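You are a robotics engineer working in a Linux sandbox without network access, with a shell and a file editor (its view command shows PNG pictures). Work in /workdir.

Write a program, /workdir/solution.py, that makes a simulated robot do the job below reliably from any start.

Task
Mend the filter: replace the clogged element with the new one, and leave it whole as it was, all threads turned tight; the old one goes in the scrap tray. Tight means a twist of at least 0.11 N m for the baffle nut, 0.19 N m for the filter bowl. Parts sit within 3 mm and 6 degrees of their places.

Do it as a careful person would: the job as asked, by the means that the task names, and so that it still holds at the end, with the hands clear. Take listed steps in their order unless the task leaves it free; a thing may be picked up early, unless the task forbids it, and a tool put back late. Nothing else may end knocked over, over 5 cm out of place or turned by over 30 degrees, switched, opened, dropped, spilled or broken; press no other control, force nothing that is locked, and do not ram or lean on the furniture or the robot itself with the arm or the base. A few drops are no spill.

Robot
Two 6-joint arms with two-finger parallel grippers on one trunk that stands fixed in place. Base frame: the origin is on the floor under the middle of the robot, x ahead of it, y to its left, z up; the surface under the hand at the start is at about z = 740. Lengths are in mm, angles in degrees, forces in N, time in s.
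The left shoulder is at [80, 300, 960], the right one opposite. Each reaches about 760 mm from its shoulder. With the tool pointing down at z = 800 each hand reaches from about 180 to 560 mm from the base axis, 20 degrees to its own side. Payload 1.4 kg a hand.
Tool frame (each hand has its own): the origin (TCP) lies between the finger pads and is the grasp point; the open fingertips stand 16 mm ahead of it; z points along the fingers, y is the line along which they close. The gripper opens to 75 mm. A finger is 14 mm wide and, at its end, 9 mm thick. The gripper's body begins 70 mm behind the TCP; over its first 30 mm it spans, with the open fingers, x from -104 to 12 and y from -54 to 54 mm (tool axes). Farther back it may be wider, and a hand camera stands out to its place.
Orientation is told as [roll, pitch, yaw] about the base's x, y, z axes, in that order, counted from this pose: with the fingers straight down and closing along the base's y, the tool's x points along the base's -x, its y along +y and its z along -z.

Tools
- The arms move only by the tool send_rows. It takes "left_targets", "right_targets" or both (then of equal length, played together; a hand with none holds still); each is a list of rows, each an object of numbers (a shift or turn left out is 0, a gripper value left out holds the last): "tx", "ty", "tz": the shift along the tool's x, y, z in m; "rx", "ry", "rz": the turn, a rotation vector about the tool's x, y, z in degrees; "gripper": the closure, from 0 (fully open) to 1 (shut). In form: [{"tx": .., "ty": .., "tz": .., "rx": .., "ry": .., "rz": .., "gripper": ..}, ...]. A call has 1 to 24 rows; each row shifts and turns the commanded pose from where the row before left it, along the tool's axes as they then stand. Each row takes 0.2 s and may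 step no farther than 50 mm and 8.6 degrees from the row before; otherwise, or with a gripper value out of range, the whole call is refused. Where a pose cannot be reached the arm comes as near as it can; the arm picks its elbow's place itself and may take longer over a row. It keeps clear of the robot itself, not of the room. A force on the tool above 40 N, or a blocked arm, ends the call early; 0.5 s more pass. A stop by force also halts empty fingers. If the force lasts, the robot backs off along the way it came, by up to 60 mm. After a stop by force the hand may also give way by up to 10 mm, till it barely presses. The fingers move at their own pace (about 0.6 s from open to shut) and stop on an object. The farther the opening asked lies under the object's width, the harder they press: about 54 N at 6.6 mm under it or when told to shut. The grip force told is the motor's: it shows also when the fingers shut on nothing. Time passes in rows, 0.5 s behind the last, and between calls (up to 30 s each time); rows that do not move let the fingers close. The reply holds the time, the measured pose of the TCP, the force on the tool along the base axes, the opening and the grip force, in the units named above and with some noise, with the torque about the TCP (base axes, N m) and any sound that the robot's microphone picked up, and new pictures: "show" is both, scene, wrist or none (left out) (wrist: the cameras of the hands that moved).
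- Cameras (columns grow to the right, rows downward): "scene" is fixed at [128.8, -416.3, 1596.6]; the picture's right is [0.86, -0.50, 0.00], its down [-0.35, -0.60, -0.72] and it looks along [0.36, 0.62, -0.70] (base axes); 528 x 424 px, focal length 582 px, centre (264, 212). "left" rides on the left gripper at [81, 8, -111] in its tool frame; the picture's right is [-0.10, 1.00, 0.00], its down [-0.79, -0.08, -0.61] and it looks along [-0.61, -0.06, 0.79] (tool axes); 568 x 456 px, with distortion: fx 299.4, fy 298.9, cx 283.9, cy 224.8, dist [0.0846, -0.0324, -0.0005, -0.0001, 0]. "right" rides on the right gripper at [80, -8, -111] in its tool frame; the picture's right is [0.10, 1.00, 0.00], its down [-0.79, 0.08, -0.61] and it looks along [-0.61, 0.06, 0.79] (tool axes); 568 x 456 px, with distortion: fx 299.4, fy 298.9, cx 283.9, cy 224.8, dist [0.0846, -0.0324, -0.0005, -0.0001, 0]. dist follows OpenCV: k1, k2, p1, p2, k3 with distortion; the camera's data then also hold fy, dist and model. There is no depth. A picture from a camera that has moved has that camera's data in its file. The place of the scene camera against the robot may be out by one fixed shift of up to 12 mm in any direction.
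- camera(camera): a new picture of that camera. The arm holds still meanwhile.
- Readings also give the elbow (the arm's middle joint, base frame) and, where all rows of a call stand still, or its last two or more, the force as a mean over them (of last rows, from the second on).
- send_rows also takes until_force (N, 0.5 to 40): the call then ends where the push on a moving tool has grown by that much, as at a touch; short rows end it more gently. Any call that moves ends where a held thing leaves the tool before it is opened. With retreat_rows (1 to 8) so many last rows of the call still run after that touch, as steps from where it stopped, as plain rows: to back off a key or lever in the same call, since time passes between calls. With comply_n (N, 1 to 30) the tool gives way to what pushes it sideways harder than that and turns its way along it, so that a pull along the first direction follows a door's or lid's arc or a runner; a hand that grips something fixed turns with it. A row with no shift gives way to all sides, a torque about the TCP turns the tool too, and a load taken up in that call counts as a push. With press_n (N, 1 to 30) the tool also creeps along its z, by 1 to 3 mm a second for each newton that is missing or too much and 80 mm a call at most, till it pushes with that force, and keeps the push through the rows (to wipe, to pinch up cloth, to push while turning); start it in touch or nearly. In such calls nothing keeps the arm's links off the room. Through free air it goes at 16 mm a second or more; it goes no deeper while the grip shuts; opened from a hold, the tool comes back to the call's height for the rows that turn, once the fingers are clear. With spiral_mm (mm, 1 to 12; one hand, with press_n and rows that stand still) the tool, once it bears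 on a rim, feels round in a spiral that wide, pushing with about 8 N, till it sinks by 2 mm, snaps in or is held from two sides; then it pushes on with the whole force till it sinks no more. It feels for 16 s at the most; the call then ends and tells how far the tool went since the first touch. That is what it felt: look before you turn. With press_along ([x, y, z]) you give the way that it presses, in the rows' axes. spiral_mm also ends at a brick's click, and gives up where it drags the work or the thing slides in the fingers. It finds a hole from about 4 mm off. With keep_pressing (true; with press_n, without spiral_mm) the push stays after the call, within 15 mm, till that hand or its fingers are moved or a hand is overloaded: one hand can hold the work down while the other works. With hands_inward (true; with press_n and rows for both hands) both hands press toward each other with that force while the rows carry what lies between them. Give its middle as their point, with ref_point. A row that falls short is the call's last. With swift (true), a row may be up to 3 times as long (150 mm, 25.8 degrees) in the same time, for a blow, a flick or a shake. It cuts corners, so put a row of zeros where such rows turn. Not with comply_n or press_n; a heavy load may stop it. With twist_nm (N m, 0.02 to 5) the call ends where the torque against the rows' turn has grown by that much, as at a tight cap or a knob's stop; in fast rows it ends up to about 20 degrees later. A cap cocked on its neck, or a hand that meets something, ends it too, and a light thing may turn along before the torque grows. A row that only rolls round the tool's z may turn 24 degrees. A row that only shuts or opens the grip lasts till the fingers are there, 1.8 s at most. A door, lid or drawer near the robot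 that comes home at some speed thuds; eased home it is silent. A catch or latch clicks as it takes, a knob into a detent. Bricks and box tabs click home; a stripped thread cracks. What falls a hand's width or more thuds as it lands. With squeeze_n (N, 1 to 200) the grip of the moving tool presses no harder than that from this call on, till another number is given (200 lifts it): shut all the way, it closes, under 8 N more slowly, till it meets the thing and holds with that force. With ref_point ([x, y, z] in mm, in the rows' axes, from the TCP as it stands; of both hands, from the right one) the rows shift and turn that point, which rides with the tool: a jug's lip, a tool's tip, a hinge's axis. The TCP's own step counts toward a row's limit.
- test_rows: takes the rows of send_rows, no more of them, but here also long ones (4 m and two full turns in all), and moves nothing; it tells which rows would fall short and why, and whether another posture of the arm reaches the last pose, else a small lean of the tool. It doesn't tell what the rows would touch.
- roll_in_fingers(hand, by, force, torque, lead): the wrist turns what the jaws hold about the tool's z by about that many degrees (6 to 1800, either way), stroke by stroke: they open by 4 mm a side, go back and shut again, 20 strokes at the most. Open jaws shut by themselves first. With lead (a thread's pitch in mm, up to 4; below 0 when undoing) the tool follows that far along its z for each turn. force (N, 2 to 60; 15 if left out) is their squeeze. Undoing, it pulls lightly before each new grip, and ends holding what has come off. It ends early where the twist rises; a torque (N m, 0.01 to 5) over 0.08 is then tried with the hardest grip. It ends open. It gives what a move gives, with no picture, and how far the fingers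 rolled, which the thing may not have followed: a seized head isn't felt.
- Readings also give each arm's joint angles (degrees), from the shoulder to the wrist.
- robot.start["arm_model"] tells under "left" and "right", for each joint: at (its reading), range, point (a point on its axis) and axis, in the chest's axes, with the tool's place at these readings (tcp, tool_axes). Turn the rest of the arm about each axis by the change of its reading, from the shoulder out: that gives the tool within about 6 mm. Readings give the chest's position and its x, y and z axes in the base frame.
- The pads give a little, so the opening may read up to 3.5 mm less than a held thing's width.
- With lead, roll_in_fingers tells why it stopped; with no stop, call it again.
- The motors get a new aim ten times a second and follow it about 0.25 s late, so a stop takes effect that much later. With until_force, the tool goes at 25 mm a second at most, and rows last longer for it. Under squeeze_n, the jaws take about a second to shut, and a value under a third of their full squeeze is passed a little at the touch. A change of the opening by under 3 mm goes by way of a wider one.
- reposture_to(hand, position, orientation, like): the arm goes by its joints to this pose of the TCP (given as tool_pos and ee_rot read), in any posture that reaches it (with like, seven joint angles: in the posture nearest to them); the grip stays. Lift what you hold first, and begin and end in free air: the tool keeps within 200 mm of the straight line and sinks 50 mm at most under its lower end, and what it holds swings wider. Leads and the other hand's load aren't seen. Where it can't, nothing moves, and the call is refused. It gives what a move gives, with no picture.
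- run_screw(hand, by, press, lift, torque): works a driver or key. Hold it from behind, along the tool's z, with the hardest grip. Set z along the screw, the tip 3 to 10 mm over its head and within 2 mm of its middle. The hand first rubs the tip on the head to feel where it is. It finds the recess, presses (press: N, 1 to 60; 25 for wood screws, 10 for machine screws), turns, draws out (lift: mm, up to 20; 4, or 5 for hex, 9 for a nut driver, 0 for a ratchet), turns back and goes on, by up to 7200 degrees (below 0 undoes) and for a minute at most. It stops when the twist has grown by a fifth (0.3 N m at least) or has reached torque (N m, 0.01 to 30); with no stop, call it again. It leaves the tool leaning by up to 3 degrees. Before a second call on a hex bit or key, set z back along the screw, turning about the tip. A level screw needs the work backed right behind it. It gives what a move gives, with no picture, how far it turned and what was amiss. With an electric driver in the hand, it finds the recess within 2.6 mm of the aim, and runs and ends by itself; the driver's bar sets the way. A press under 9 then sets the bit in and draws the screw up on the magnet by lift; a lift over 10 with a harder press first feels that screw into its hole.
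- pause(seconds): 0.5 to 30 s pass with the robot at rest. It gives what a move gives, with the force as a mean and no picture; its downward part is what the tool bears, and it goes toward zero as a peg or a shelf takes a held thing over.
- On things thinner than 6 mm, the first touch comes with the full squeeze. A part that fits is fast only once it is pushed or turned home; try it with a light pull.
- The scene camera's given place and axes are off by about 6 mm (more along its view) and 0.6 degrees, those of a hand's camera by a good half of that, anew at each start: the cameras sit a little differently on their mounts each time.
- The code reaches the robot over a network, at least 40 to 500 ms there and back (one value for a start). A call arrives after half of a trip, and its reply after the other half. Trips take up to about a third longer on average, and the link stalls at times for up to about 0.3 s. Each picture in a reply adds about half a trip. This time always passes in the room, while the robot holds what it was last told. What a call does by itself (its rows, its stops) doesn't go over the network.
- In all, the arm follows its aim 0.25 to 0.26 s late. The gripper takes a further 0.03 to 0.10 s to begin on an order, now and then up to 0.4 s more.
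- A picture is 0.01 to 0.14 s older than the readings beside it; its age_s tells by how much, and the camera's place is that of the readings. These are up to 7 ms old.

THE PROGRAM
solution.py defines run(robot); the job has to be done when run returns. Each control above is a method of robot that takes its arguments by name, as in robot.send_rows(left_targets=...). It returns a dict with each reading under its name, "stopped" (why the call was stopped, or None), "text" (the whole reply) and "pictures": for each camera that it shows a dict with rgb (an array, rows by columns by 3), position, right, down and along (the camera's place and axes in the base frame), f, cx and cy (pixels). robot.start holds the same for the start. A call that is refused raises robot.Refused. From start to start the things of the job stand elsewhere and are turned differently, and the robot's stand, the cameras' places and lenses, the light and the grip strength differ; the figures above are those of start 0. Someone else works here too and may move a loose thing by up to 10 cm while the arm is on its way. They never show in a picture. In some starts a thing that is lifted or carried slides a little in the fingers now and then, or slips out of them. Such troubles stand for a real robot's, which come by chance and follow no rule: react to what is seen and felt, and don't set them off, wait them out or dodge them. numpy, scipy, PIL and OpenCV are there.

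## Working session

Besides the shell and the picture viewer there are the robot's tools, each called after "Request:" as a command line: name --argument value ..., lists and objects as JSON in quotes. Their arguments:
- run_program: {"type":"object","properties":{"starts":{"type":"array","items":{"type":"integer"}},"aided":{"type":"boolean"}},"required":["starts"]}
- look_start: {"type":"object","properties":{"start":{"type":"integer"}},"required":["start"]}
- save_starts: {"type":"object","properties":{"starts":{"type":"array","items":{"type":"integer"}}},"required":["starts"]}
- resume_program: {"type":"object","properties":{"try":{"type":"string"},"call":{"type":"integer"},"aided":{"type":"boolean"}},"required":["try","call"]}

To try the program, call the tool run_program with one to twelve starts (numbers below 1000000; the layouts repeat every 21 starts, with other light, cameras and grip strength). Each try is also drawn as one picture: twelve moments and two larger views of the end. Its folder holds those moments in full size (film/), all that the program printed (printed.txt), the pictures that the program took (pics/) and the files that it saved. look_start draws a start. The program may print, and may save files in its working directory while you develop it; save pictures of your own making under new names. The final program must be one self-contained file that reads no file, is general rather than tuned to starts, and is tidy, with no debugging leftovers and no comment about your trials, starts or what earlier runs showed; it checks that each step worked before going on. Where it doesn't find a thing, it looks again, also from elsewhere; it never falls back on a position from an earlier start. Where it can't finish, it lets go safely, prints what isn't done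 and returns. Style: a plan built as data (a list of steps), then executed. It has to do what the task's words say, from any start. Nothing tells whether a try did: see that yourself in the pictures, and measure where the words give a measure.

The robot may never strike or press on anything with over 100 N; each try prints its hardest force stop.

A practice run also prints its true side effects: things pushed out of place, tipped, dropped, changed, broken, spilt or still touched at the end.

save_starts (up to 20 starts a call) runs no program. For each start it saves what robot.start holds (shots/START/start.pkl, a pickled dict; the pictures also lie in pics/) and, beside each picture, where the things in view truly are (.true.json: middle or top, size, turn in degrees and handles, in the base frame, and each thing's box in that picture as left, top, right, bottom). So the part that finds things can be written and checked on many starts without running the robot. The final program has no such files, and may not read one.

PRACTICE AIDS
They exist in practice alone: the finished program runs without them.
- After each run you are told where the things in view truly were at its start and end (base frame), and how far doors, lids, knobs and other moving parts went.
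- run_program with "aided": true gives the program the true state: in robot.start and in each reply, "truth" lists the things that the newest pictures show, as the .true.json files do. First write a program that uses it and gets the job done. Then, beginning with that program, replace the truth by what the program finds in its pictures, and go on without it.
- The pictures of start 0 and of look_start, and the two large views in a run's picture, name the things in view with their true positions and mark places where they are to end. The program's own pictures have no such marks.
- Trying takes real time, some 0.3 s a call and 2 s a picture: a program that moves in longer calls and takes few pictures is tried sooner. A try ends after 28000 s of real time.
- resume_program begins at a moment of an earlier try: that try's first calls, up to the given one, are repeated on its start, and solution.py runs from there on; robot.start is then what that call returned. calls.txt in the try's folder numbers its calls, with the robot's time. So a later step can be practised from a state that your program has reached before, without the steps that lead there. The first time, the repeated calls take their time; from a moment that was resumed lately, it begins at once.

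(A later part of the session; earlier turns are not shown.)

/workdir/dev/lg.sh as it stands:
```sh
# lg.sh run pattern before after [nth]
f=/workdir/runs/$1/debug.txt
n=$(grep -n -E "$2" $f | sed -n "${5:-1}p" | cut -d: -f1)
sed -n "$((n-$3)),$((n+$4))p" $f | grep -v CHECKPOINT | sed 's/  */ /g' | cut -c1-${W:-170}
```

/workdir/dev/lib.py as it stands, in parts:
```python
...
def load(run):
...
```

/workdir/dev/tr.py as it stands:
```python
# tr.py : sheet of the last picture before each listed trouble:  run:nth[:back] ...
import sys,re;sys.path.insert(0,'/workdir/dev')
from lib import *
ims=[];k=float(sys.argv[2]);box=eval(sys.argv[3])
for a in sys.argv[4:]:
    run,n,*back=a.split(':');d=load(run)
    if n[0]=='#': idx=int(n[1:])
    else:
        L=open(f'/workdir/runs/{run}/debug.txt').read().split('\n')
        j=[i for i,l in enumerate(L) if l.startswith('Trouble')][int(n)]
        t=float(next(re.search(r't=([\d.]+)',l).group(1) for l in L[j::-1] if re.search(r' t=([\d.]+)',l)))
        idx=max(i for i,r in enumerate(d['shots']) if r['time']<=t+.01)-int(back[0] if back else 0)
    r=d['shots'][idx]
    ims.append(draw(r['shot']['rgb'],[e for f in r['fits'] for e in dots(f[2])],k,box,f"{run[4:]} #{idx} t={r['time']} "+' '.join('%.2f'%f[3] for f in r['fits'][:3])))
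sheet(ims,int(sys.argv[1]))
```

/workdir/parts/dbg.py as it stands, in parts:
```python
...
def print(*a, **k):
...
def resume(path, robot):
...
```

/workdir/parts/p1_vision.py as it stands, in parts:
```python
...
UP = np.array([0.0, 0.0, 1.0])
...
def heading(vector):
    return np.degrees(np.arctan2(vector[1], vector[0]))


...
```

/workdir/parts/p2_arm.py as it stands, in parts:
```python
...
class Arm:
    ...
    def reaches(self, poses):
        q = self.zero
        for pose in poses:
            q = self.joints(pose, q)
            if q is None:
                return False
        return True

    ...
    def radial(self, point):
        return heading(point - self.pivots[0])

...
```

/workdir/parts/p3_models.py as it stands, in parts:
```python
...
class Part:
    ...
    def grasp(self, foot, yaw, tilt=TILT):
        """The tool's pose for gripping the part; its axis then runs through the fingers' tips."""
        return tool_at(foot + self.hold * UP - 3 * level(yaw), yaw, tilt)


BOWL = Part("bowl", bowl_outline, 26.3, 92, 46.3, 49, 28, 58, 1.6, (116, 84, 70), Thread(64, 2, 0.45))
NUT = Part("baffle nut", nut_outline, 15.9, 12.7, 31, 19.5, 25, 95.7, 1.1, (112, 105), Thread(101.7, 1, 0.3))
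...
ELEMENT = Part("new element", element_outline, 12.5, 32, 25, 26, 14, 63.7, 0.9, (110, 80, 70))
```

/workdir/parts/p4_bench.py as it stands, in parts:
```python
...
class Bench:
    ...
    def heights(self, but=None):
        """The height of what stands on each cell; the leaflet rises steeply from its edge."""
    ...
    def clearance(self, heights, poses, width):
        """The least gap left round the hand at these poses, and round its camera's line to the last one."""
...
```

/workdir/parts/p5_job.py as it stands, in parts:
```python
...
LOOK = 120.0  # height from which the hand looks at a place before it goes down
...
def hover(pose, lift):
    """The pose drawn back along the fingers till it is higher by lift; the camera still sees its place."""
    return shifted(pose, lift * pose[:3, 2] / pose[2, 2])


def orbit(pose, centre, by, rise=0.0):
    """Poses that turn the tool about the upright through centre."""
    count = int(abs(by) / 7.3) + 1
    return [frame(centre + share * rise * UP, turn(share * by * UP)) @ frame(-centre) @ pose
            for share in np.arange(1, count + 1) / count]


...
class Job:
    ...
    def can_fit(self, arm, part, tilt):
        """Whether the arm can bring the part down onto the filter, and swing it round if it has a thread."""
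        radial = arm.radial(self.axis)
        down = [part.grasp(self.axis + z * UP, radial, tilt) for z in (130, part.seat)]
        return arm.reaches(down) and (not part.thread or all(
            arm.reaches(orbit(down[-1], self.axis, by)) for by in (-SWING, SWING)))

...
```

View /workdir/dev/z.png

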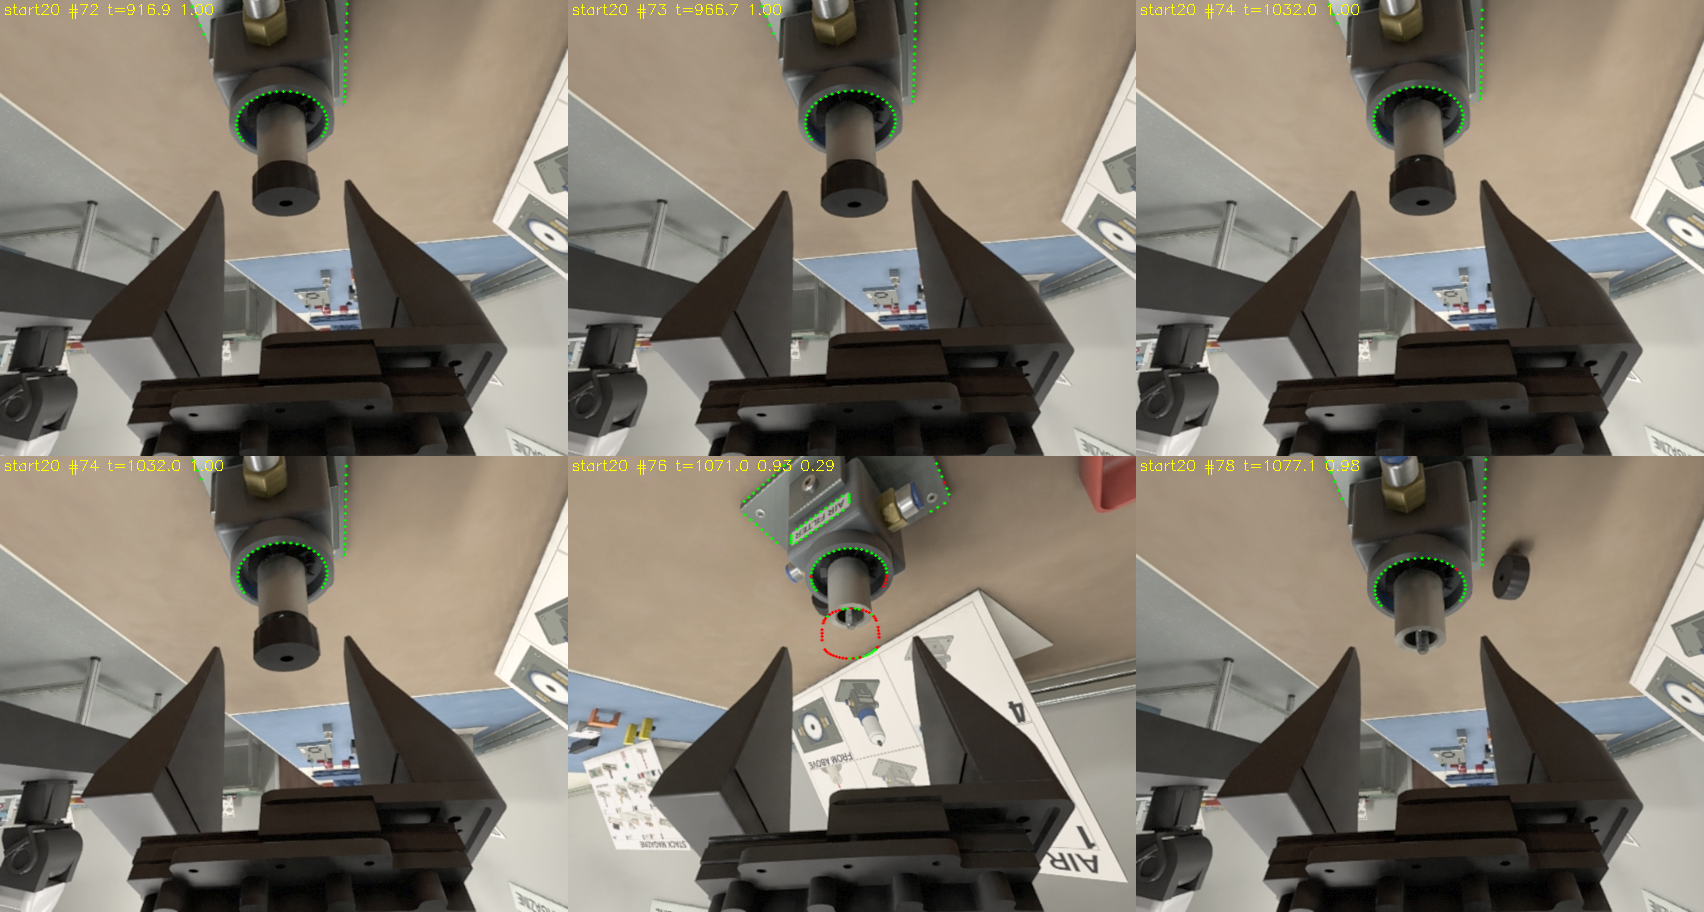

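```bash
cd /workdir && W=200 sh dev/lg.sh 028_start18 Trouble 16 3 1 | sed "s/\['head.*//" | grep -v TRUTH; grep -h "rise" runs/02[568]*/debug.txt | awk '{print int($2+0.5)}' | sort -n | uniq -c; cat > dev/o1.py <<'E'
import sys;sys.path.insert(0,'/workdir/dev')
from lib import *
job=resume('028_start18/cp_4_fetch.pkl',None)
b=job.bench;part=ELEMENT;spot=b.spots[part];print(spot,b.filter[:3,3],heading(b.filter[:3,0]))
H=b.heights(part)
for arm in job.arms:
  for tilt in (10,20,30,38):
    print(arm.side,tilt,job.can_fit(arm,part,tilt),*[f"{sw}:{b.clearance(H,[hover(part.grasp(spot,arm.radial(spot)+sw,tilt),l) for l in (LOOK,45,0)],part.opening):.0f}{'r' if arm.reaches([hover(part.grasp(spot,arm.radial(spot)+sw,tilt),l) for l in (150,45,0)]) else ''}" for sw in range(-90,91,15)])
im=np.dstack([H.clip(0,255),b.bare*80,b.paper*255]).astype(np.uint8)[::-1,::-1]
cv2.imwrite('dev/z.png',cv2.resize(im,None,fx=4,fy=4,interpolation=0)[...,::-1])
E
python3 dev/o1.py
```

```text
 fit#34 near x=[-0.09 0.03 0.02 0.07 0.05 -0. ] share=0.82 n=27 merit=0.76
 179 t=460.7 l p=[595.29 59.91 787.56] lead=[-0.29 2.2 -0.54 -1.09 -0.54 -0.67] F=[-3.4, 1.6, 2.5] T=[0.16, 0.32, 0.04] w=24.0 g=11.5 
 180 t=462.9 l p=[603.92 56.51 790.98] lead=[-0.26 3.69 -0.4 -1.66 -0.01 -0.2 ] F=[-3.7, 1.7, 7.7] T=[0.38, 0.88, -0.01] w=24.0 g=10.9 
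 181 t=464.3 l p=[603.46 55.42 792.79] lead=[-0.12 0.21 -0.01 -0.13 -0.02 -0. ] F=[1.2, -0.3, 2.4] T=[0.16, 0.3, 0.01] w=54.0 g=0.1 
 182 t=466.7 l p=[555.79 76.87 869.69] lead=[ 0.01 -1.41 0.51 0.88 0.01 0.02] F=[2.1, -0.5, -0.2] T=[0.0, -0.03, 0.03] w=54.0 g=0.1 
===== fit the new element 4_take_off t = 466.7 wall 11:39:15 cpu 25 MB 203
===== fit the new element 4_fetch t = 466.7 wall 11:39:15 cpu 25 MB 203
 184 t=471.0 l p=[291.93 318.74 981.08] lead=[-0.6 -0.49 0.51 0.68 -0.64 -0.77] F=[1.3, -0.6, 0.6] T=[0.0, -0.01, 0.08] w=54.0 g=0.0 
 185 t=473.9 r p=[ 376.42 -163.48 987.66] lead=[ 0.48 0.63 -0.96 0.66 -0.22 -0.22] F=[-1.5, -1.2, -1.4] T=[-0.02, 0.0, -0.01] w=75.2 g=0.0 
 fit#36 locate x=[ 0.42 -5.46 0.72 -0.39 0.17 -0.11] share=1.00 n=73 merit=0.94
 fit#36 near x=[-0.24 -0.58 0.57 -0.01 -0.07 -0. ] share=0.94 n=60 merit=0.84
 fit#36 near x=[ 4.42 0.78 0.56 0.24 -0.03 -0. ] share=1.00 n=56 merit=0.96
 fit#36 near x=[ 3.47 1.74 1.63 -0.6 -0.04 -0. ] share=1.00 n=48 merit=0.97
 fit#36 near x=[ 0.68 2.01 0.54 -0.06 -0.05 -0. ] share=0.95 n=61 merit=0.84
Trouble at 'fit the new element': no hand can get at the new element.
 188 t=479.8 r p=[ 377.33 -168.83 988.61] lead=[ 0.05 0.02 -0.03 0.08 -0.02 -0.08] F=[0.7, -0.5, -0.4] T=[-0.03, 0.0, 0.01] w=75.2 g=0.1 
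 189 t=481.0 r p=[ 377.45 -169.1 988.61] lead=[ 0.05 -0. 0. 0. 0.01 0.02] F=[0.8, 0.2, 0.5] T=[-0.01, 0.01, -0.02] w=75.2 g=0.0 
===== fit the new element 4_take_off t = 481.0 wall 11:39:33 cpu 28 MB 204
     13 0
     83 1
    214 2
     31 3
     12 4
     12 5
      8 6
     10 7
      3 8
      8 9
     11 10
      8 11
      4 12
      1 13
      2 15
      1 17
[ 467.81 -121.1   739.78] [436.22 -59.95 740.  ] -45.7349301097968
left 10 False -90:-15 -75:-10 -60:-9 -45:-6 -30:-10 -15:-11 0:-10 15:-11 30:-2 45:-4 60:-9 75:-14 90:-15
left 20 True -90:-14 -75:-13 -60:-9 -45:-11 -30:-10 -15:-11 0:-11 15:-11 30:-8 45:-9 60:-11 75:-13 90:-13
left 30 True -90:-13 -75:-14 -60:-17 -45:-13r -30:-12r -15:-13r 0:-11r 15:-13r 30:-17r 45:-12r 60:-13 75:-13 90:-14
left 38 True -90:-14 -75:-15 -60:-22 -45:-23r -30:-15r -15:-11r 0:-16r 15:-23r 30:-22r 45:-14r 60:-15 75:-15 90:-13
right 10 True -90:-11r -75:-11r -60:-10r -45:-4r -30:-2r -15:-7r 0:-12r 15:-15r 30:-15r 45:-15r 60:-13r 75:-13r 90:-10
right 20 True -90:-12 -75:-11r -60:-11r -45:-8r -30:-8r -15:-10r 0:-13r 15:-13r 30:-13r 45:-12r 60:-8r 75:-10r 90:-16
right 30 True -90:-13 -75:-12r -60:-11r -45:-16r -30:-15r -15:-13r 0:-14r 15:-13r 30:-12r 45:-9r 60:-6r 75:-30 90:-34
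right 38 True -90:-12 -75:-12 -60:-20r -45:-25r -30:-16r -15:-14r 0:-15r 15:-14r 30:-10r 45:-9r 60:-20r 75:-33 90:-33
```

View /workdir/dev/z.png

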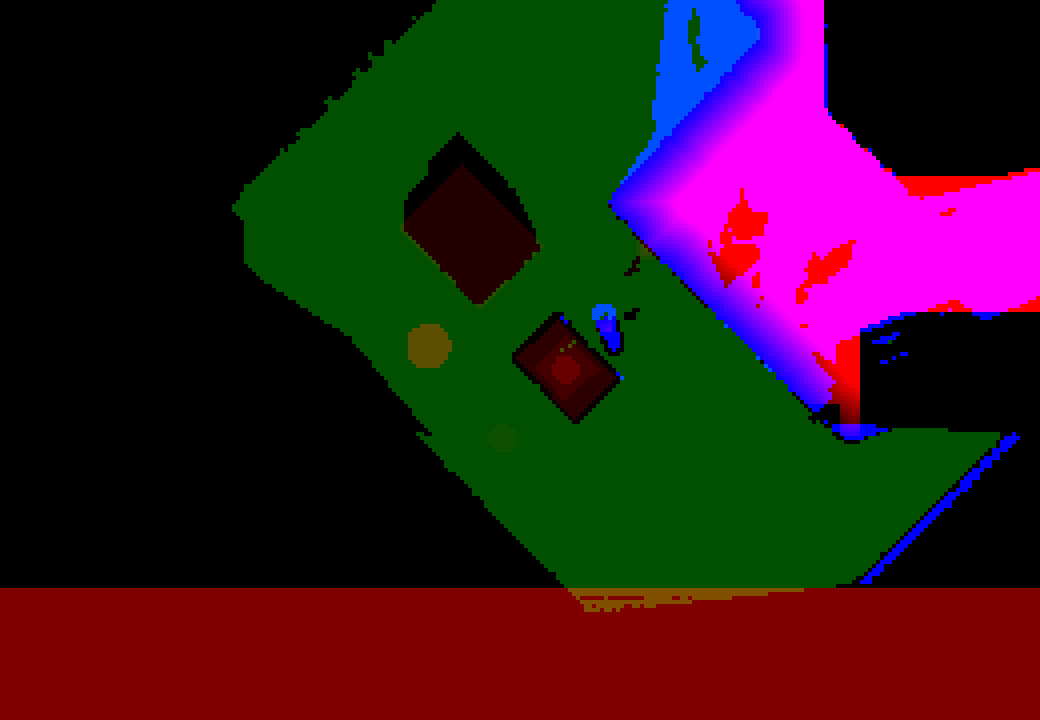

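```bash
cd /workdir && for f in runs/02[568]*/debug.txt; do grep -h "^ *rise\|=====" $f | awk '/=====/{if(s!="")print a":"s; a=$(NF-8); s=""; next}{s=s" "$2}' ; done | awk '{n=NF; printf "%s", $1; for(i=(n>6?n-4:2);i<=n;i++) printf " %s",$i; print ""}' | sort | column -c 200 | head -70
cat > dev/o2.py <<'E'
import sys;sys.path.insert(0,'/workdir/dev')
from lib import *
for run in sorted(glob.glob('/workdir/runs/028*/log.pkl')):
    d=pickle.load(open(run,'rb'));out=[]
    for i,r in enumerate(d['shots']):
        if not 20<r['width']<49: continue
        name={0:'e',1:'n',2:'b'}[int(r['width']>27)+int(r['width']>38)]
        s=[f[3] for f in r['fits'] if f[0]=='near']
        if s and max(s)<.72: out.append(f"{name}#{i}:{max(s):.2f}")
    print(run.split('/')[-2],*out[:14])
E
python3 dev/o2.py
```

```text
028_start12
028_start15 b#80:0.35 b#81:0.41 b#82:0.40 b#83:0.38 b#84:0.38 b#86:0.26 b#87:0.25 b#92:0.24 b#93:0.27 b#94:0.21 b#95:0.18 b#96:0.21 b#97:0.18 b#98:0.21
028_start16
028_start17 b#84:0.70
028_start18 b#13:0.30 b#14:0.37 b#15:0.27
028_start19
028_start20
028_start21
028_start25 b#83:0.64
028_start26 b#86:0.63
028_start6
028_start8bash: column: command not found
```

```bash
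cd /workdir && python3 - <<'E'
import glob,re
for f in sorted(glob.glob('runs/02[68]*/debug.txt')):
    out={};cur=None
    for l in open(f):
        m=re.match(r'===== .* (\d+_\w+) t =',l)
        if m: cur=m.group(1)
        m=re.match(r' +rise (\S+)',l)
        if m: out.setdefault(cur,[]).append(m.group(1))
    print(f.split('/')[1],' | '.join(k[:3]+' '+' '.join(v[-7:]) for k,v in out.items()))
E
python3 dev/tr.py 3 1.0 0,0,568,456 028_start18:#13 028_start18:#14 028_start18:#15 028_start21:#12 028_start25:#83 028_start26:#86
```

```text
026_start0 1_t 1.4 1.9 1.6 1.8 1.7 7.7 | 2_t 1.5 1.5 1.3 1.5 1.5 1.8 7.3
026_start10 1_t 2.3 2.0 2.3 1.8 2.0 2.7 12.1 | 2_t 1.9 2.3 1.9 2.3 2.1 2.5 6.0
026_start11 1_t 2.0 1.8 2.4 1.9 2.6 5.2 10.1 | 2_t 2.1 2.0 2.5 1.9 2.2 3.9 10.0 | 5_p 2.5 2.5 | 6_p 2.6 2.8
026_start13 1_t 0.8 6.7 6.4 6.2 4.3 14.5 5.8 | 99_ 5.1
026_start4 1_t 1.9 1.4 1.8 1.6 2.1 3.8 9.1 | 2_t 1.7 1.7 1.8 1.6 1.6 4.2 13.1
026_start5 1_t 1.8 2.5 1.8 2.0 8.2 | 2_t 2.5 2.0 2.2 2.2 2.5 5.0 16.5 | 5_p 11.0 4.1 9.8 4.9 9.0 3.7 10.6 | 99_ 7.4
026_start7 1_t 1.5 1.8 1.1 1.3 4.6 8.8 | 2_t 1.9 1.1 1.7 1.1 1.6 2.3 10.8 | 5_p 1.7 2.2 | 6_p 1.2 1.5 1.0 1.4 1.7 2.1 | 6_t 4.8 11.4 4.3 7.5
026_start9 1_t 1.7 2.0 1.6 2.0 1.8 2.0 9.9 | 2_t 2.2 1.5 1.9 1.9 2.4 3.0 10.2 | 5_p 1.9 2.4 | 6_p 1.2 1.6 1.8 2.2 | 6_t 2.0 6.6 7.4
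028_start12 1_t 1.4 1.8 1.5 1.8 1.3 1.6 10.6 | 2_t 1.3 1.5 1.2 1.7 1.5 1.5 9.8 | 5_p 1.6 1.7 | 6_p 1.8 2.1
028_start15 1_t 1.4 0.6 0.8 1.0 1.2 3.7 11.5 | 2_t 0.4 0.9 0.7 0.7 0.5 1.2 6.7 | 5_p 1.7 1.6 | 6_p 5.1 9.1 5.3 10.0
028_start16 1_t 1.3 1.5 1.4 1.8 1.3 1.8 5.6 | 2_t 0.7 1.0 1.5 1.1 1.3 4.5 14.9 | 5_p 1.7 2.2 | 6_p 1.7 1.9
028_start17 1_t 1.3 1.5 1.2 1.6 6.6 | 2_t 1.1 1.6 1.3 1.5 1.4 1.9 7.3 | 5_p 1.7 1.8 | 6_p 1.8 2.1
028_start18 1_t 1.5 1.9 1.4 1.8 1.6 1.8 12.4 | 2_t 1.6 2.0 1.7 2.0 1.3 1.5 8.8
028_start19 1_t 1.5 1.4 1.9 1.4 1.6 4.1 10.4 | 2_t 1.3 1.5 1.1 1.8 1.4 1.2 6.5 | 5_p 1.8 1.9 | 6_p 1.9 2.0
028_start20 1_t 0.3 0.8 0.2 0.7 5.3 11.5 | 2_t 0.3 0.7 0.2 0.5 0.2 0.9 6.3 | 5_p 0.7 1.0 | 5_t 0.6 0.2 0.6 0.4 0.8 0.4 7.2
028_start21 1_t 1.1 1.4 1.2 1.7 5.2 8.5 | 2_t 1.8 1.3 1.7 1.5 1.8 4.2 9.7
028_start25 1_t 1.8 1.8 1.4 1.7 3.4 9.4 | 2_t 1.5 1.6 1.6 2.1 1.5 1.7 9.9 | 5_p 1.7 2.0 | 6_p 1.8 2.2
028_start26 1_t 1.5 1.9 1.9 2.1 6.0 | 2_t 2.1 1.8 2.3 1.8 2.2 4.4 11.2 | 5_p 2.2 2.9 | 6_p 2.7 2.7
028_start6 1_t 2.5 1.9 2.3 2.3 6.2 4.9 11.2 | 2_t 2.5 2.6 2.0 2.5 2.0 2.4 9.8 | 5_p 2.8 3.1 | 6_p 2.6 3.3
028_start8 1_t 1.9 2.0 1.8 2.1 2.1 2.4 8.6 | 2_t 2.4 2.2 2.3 2.2 2.4 3.5 11.3 | 5_p 2.5 2.5 | 6_p 2.1 2.9
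```

View /workdir/dev/z.png

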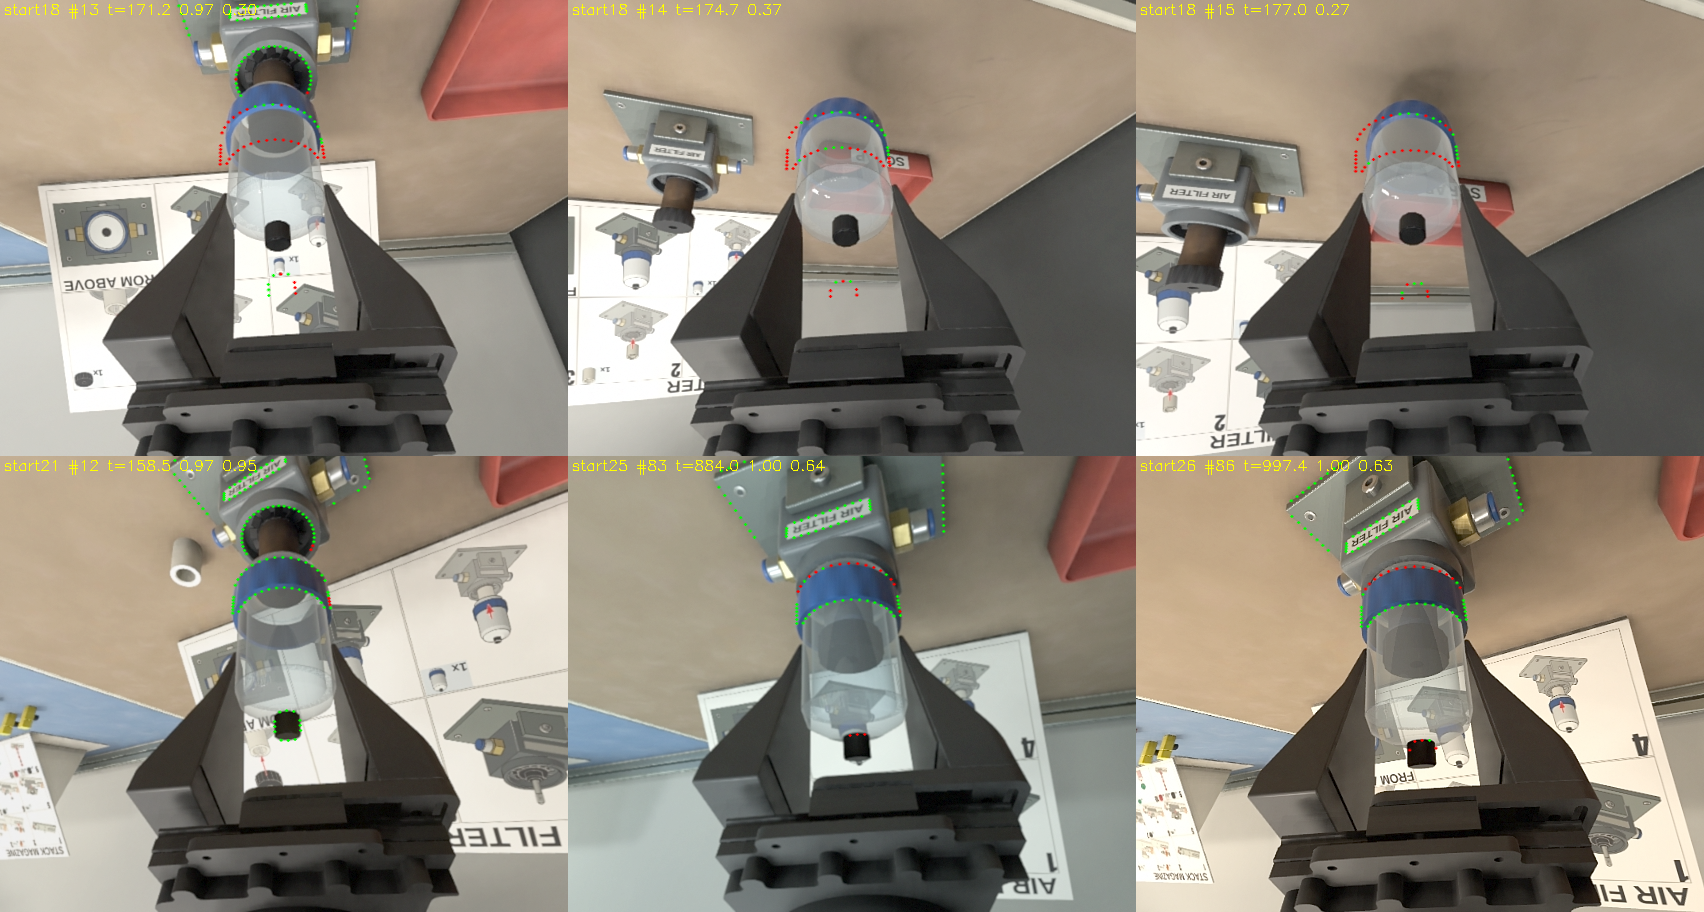

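```bash
cd /workdir && cp -r parts dev/parts_028 && cat > dev/o3.py <<'E'
import sys;sys.path.insert(0,'/workdir/dev')
from lib import *
for run in sorted(glob.glob('/workdir/runs/028*/cp_3_take_off.pkl')):
    job=resume(run[14:],None);out=[]
    for arm in job.arms:
        for part in (BOWL,NUT):
            g=part.grasp(job.axis+part.seat*UP,arm.radial(job.axis))
            out.append(arm.side[0]+part.name[:2]+str([max([0]+[s for s in range(40,100,3) if arm.reaches([g]+orbit(g,job.axis,k*s))]) for k in (-1,1)]))
    print(run.split('/')[-2],job.axis,job.worker.side,*out)
print(arm.limits)
E
python3 dev/o3.py
```

```text
028_start12 [439.32 -54.72 740.  ] left lbo[79, 79] lba[79, 79] rbo[97, 97] rba[97, 94]
028_start15 [427.57 -61.92 740.  ] left lbo[79, 73] lba[76, 73] rbo[97, 94] rba[97, 94]
028_start16 [432.37 -59.17 740.  ] left lbo[82, 79] lba[79, 79] rbo[97, 97] rba[97, 97]
028_start17 [497.4   65.16 740.  ] left lbo[91, 88] lba[88, 88] rbo[49, 49] rba[49, 46]
028_start18 [436.22 -59.95 740.  ] left lbo[82, 82] lba[82, 82] rbo[97, 97] rba[97, 97]
028_start19 [430.3  -63.12 740.  ] left lbo[82, 82] lba[82, 79] rbo[97, 97] rba[97, 97]
028_start20 [497.34  13.97 740.  ] left lbo[76, 73] lba[76, 73] rbo[67, 58] rba[67, 55]
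028_start21 [500.16 118.32 740.  ] left lbo[97, 94] lba[94, 94] rbo[0, 0] rba[0, 0]
028_start25 [499.64 116.15 740.  ] left lbo[97, 97] lba[97, 97] rbo[0, 0] rba[0, 0]
028_start26 [506.    26.49 740.  ] left lbo[82, 88] lba[79, 85] rbo[70, 76] rba[70, 73]
028_start6 [435.05 -52.82 740.  ] left lbo[88, 88] lba[88, 88] rbo[97, 97] rba[97, 97]
028_start8 [428.92 -69.18 740.  ] left lbo[88, 85] lba[85, 85] rbo[97, 97] rba[97, 97]
[[-141.  166.]
 [ -81.  111.]
 [   9.  168.]
 [ -81.   81.]
 [   9.  171.]
 [-111.  111.]]
```

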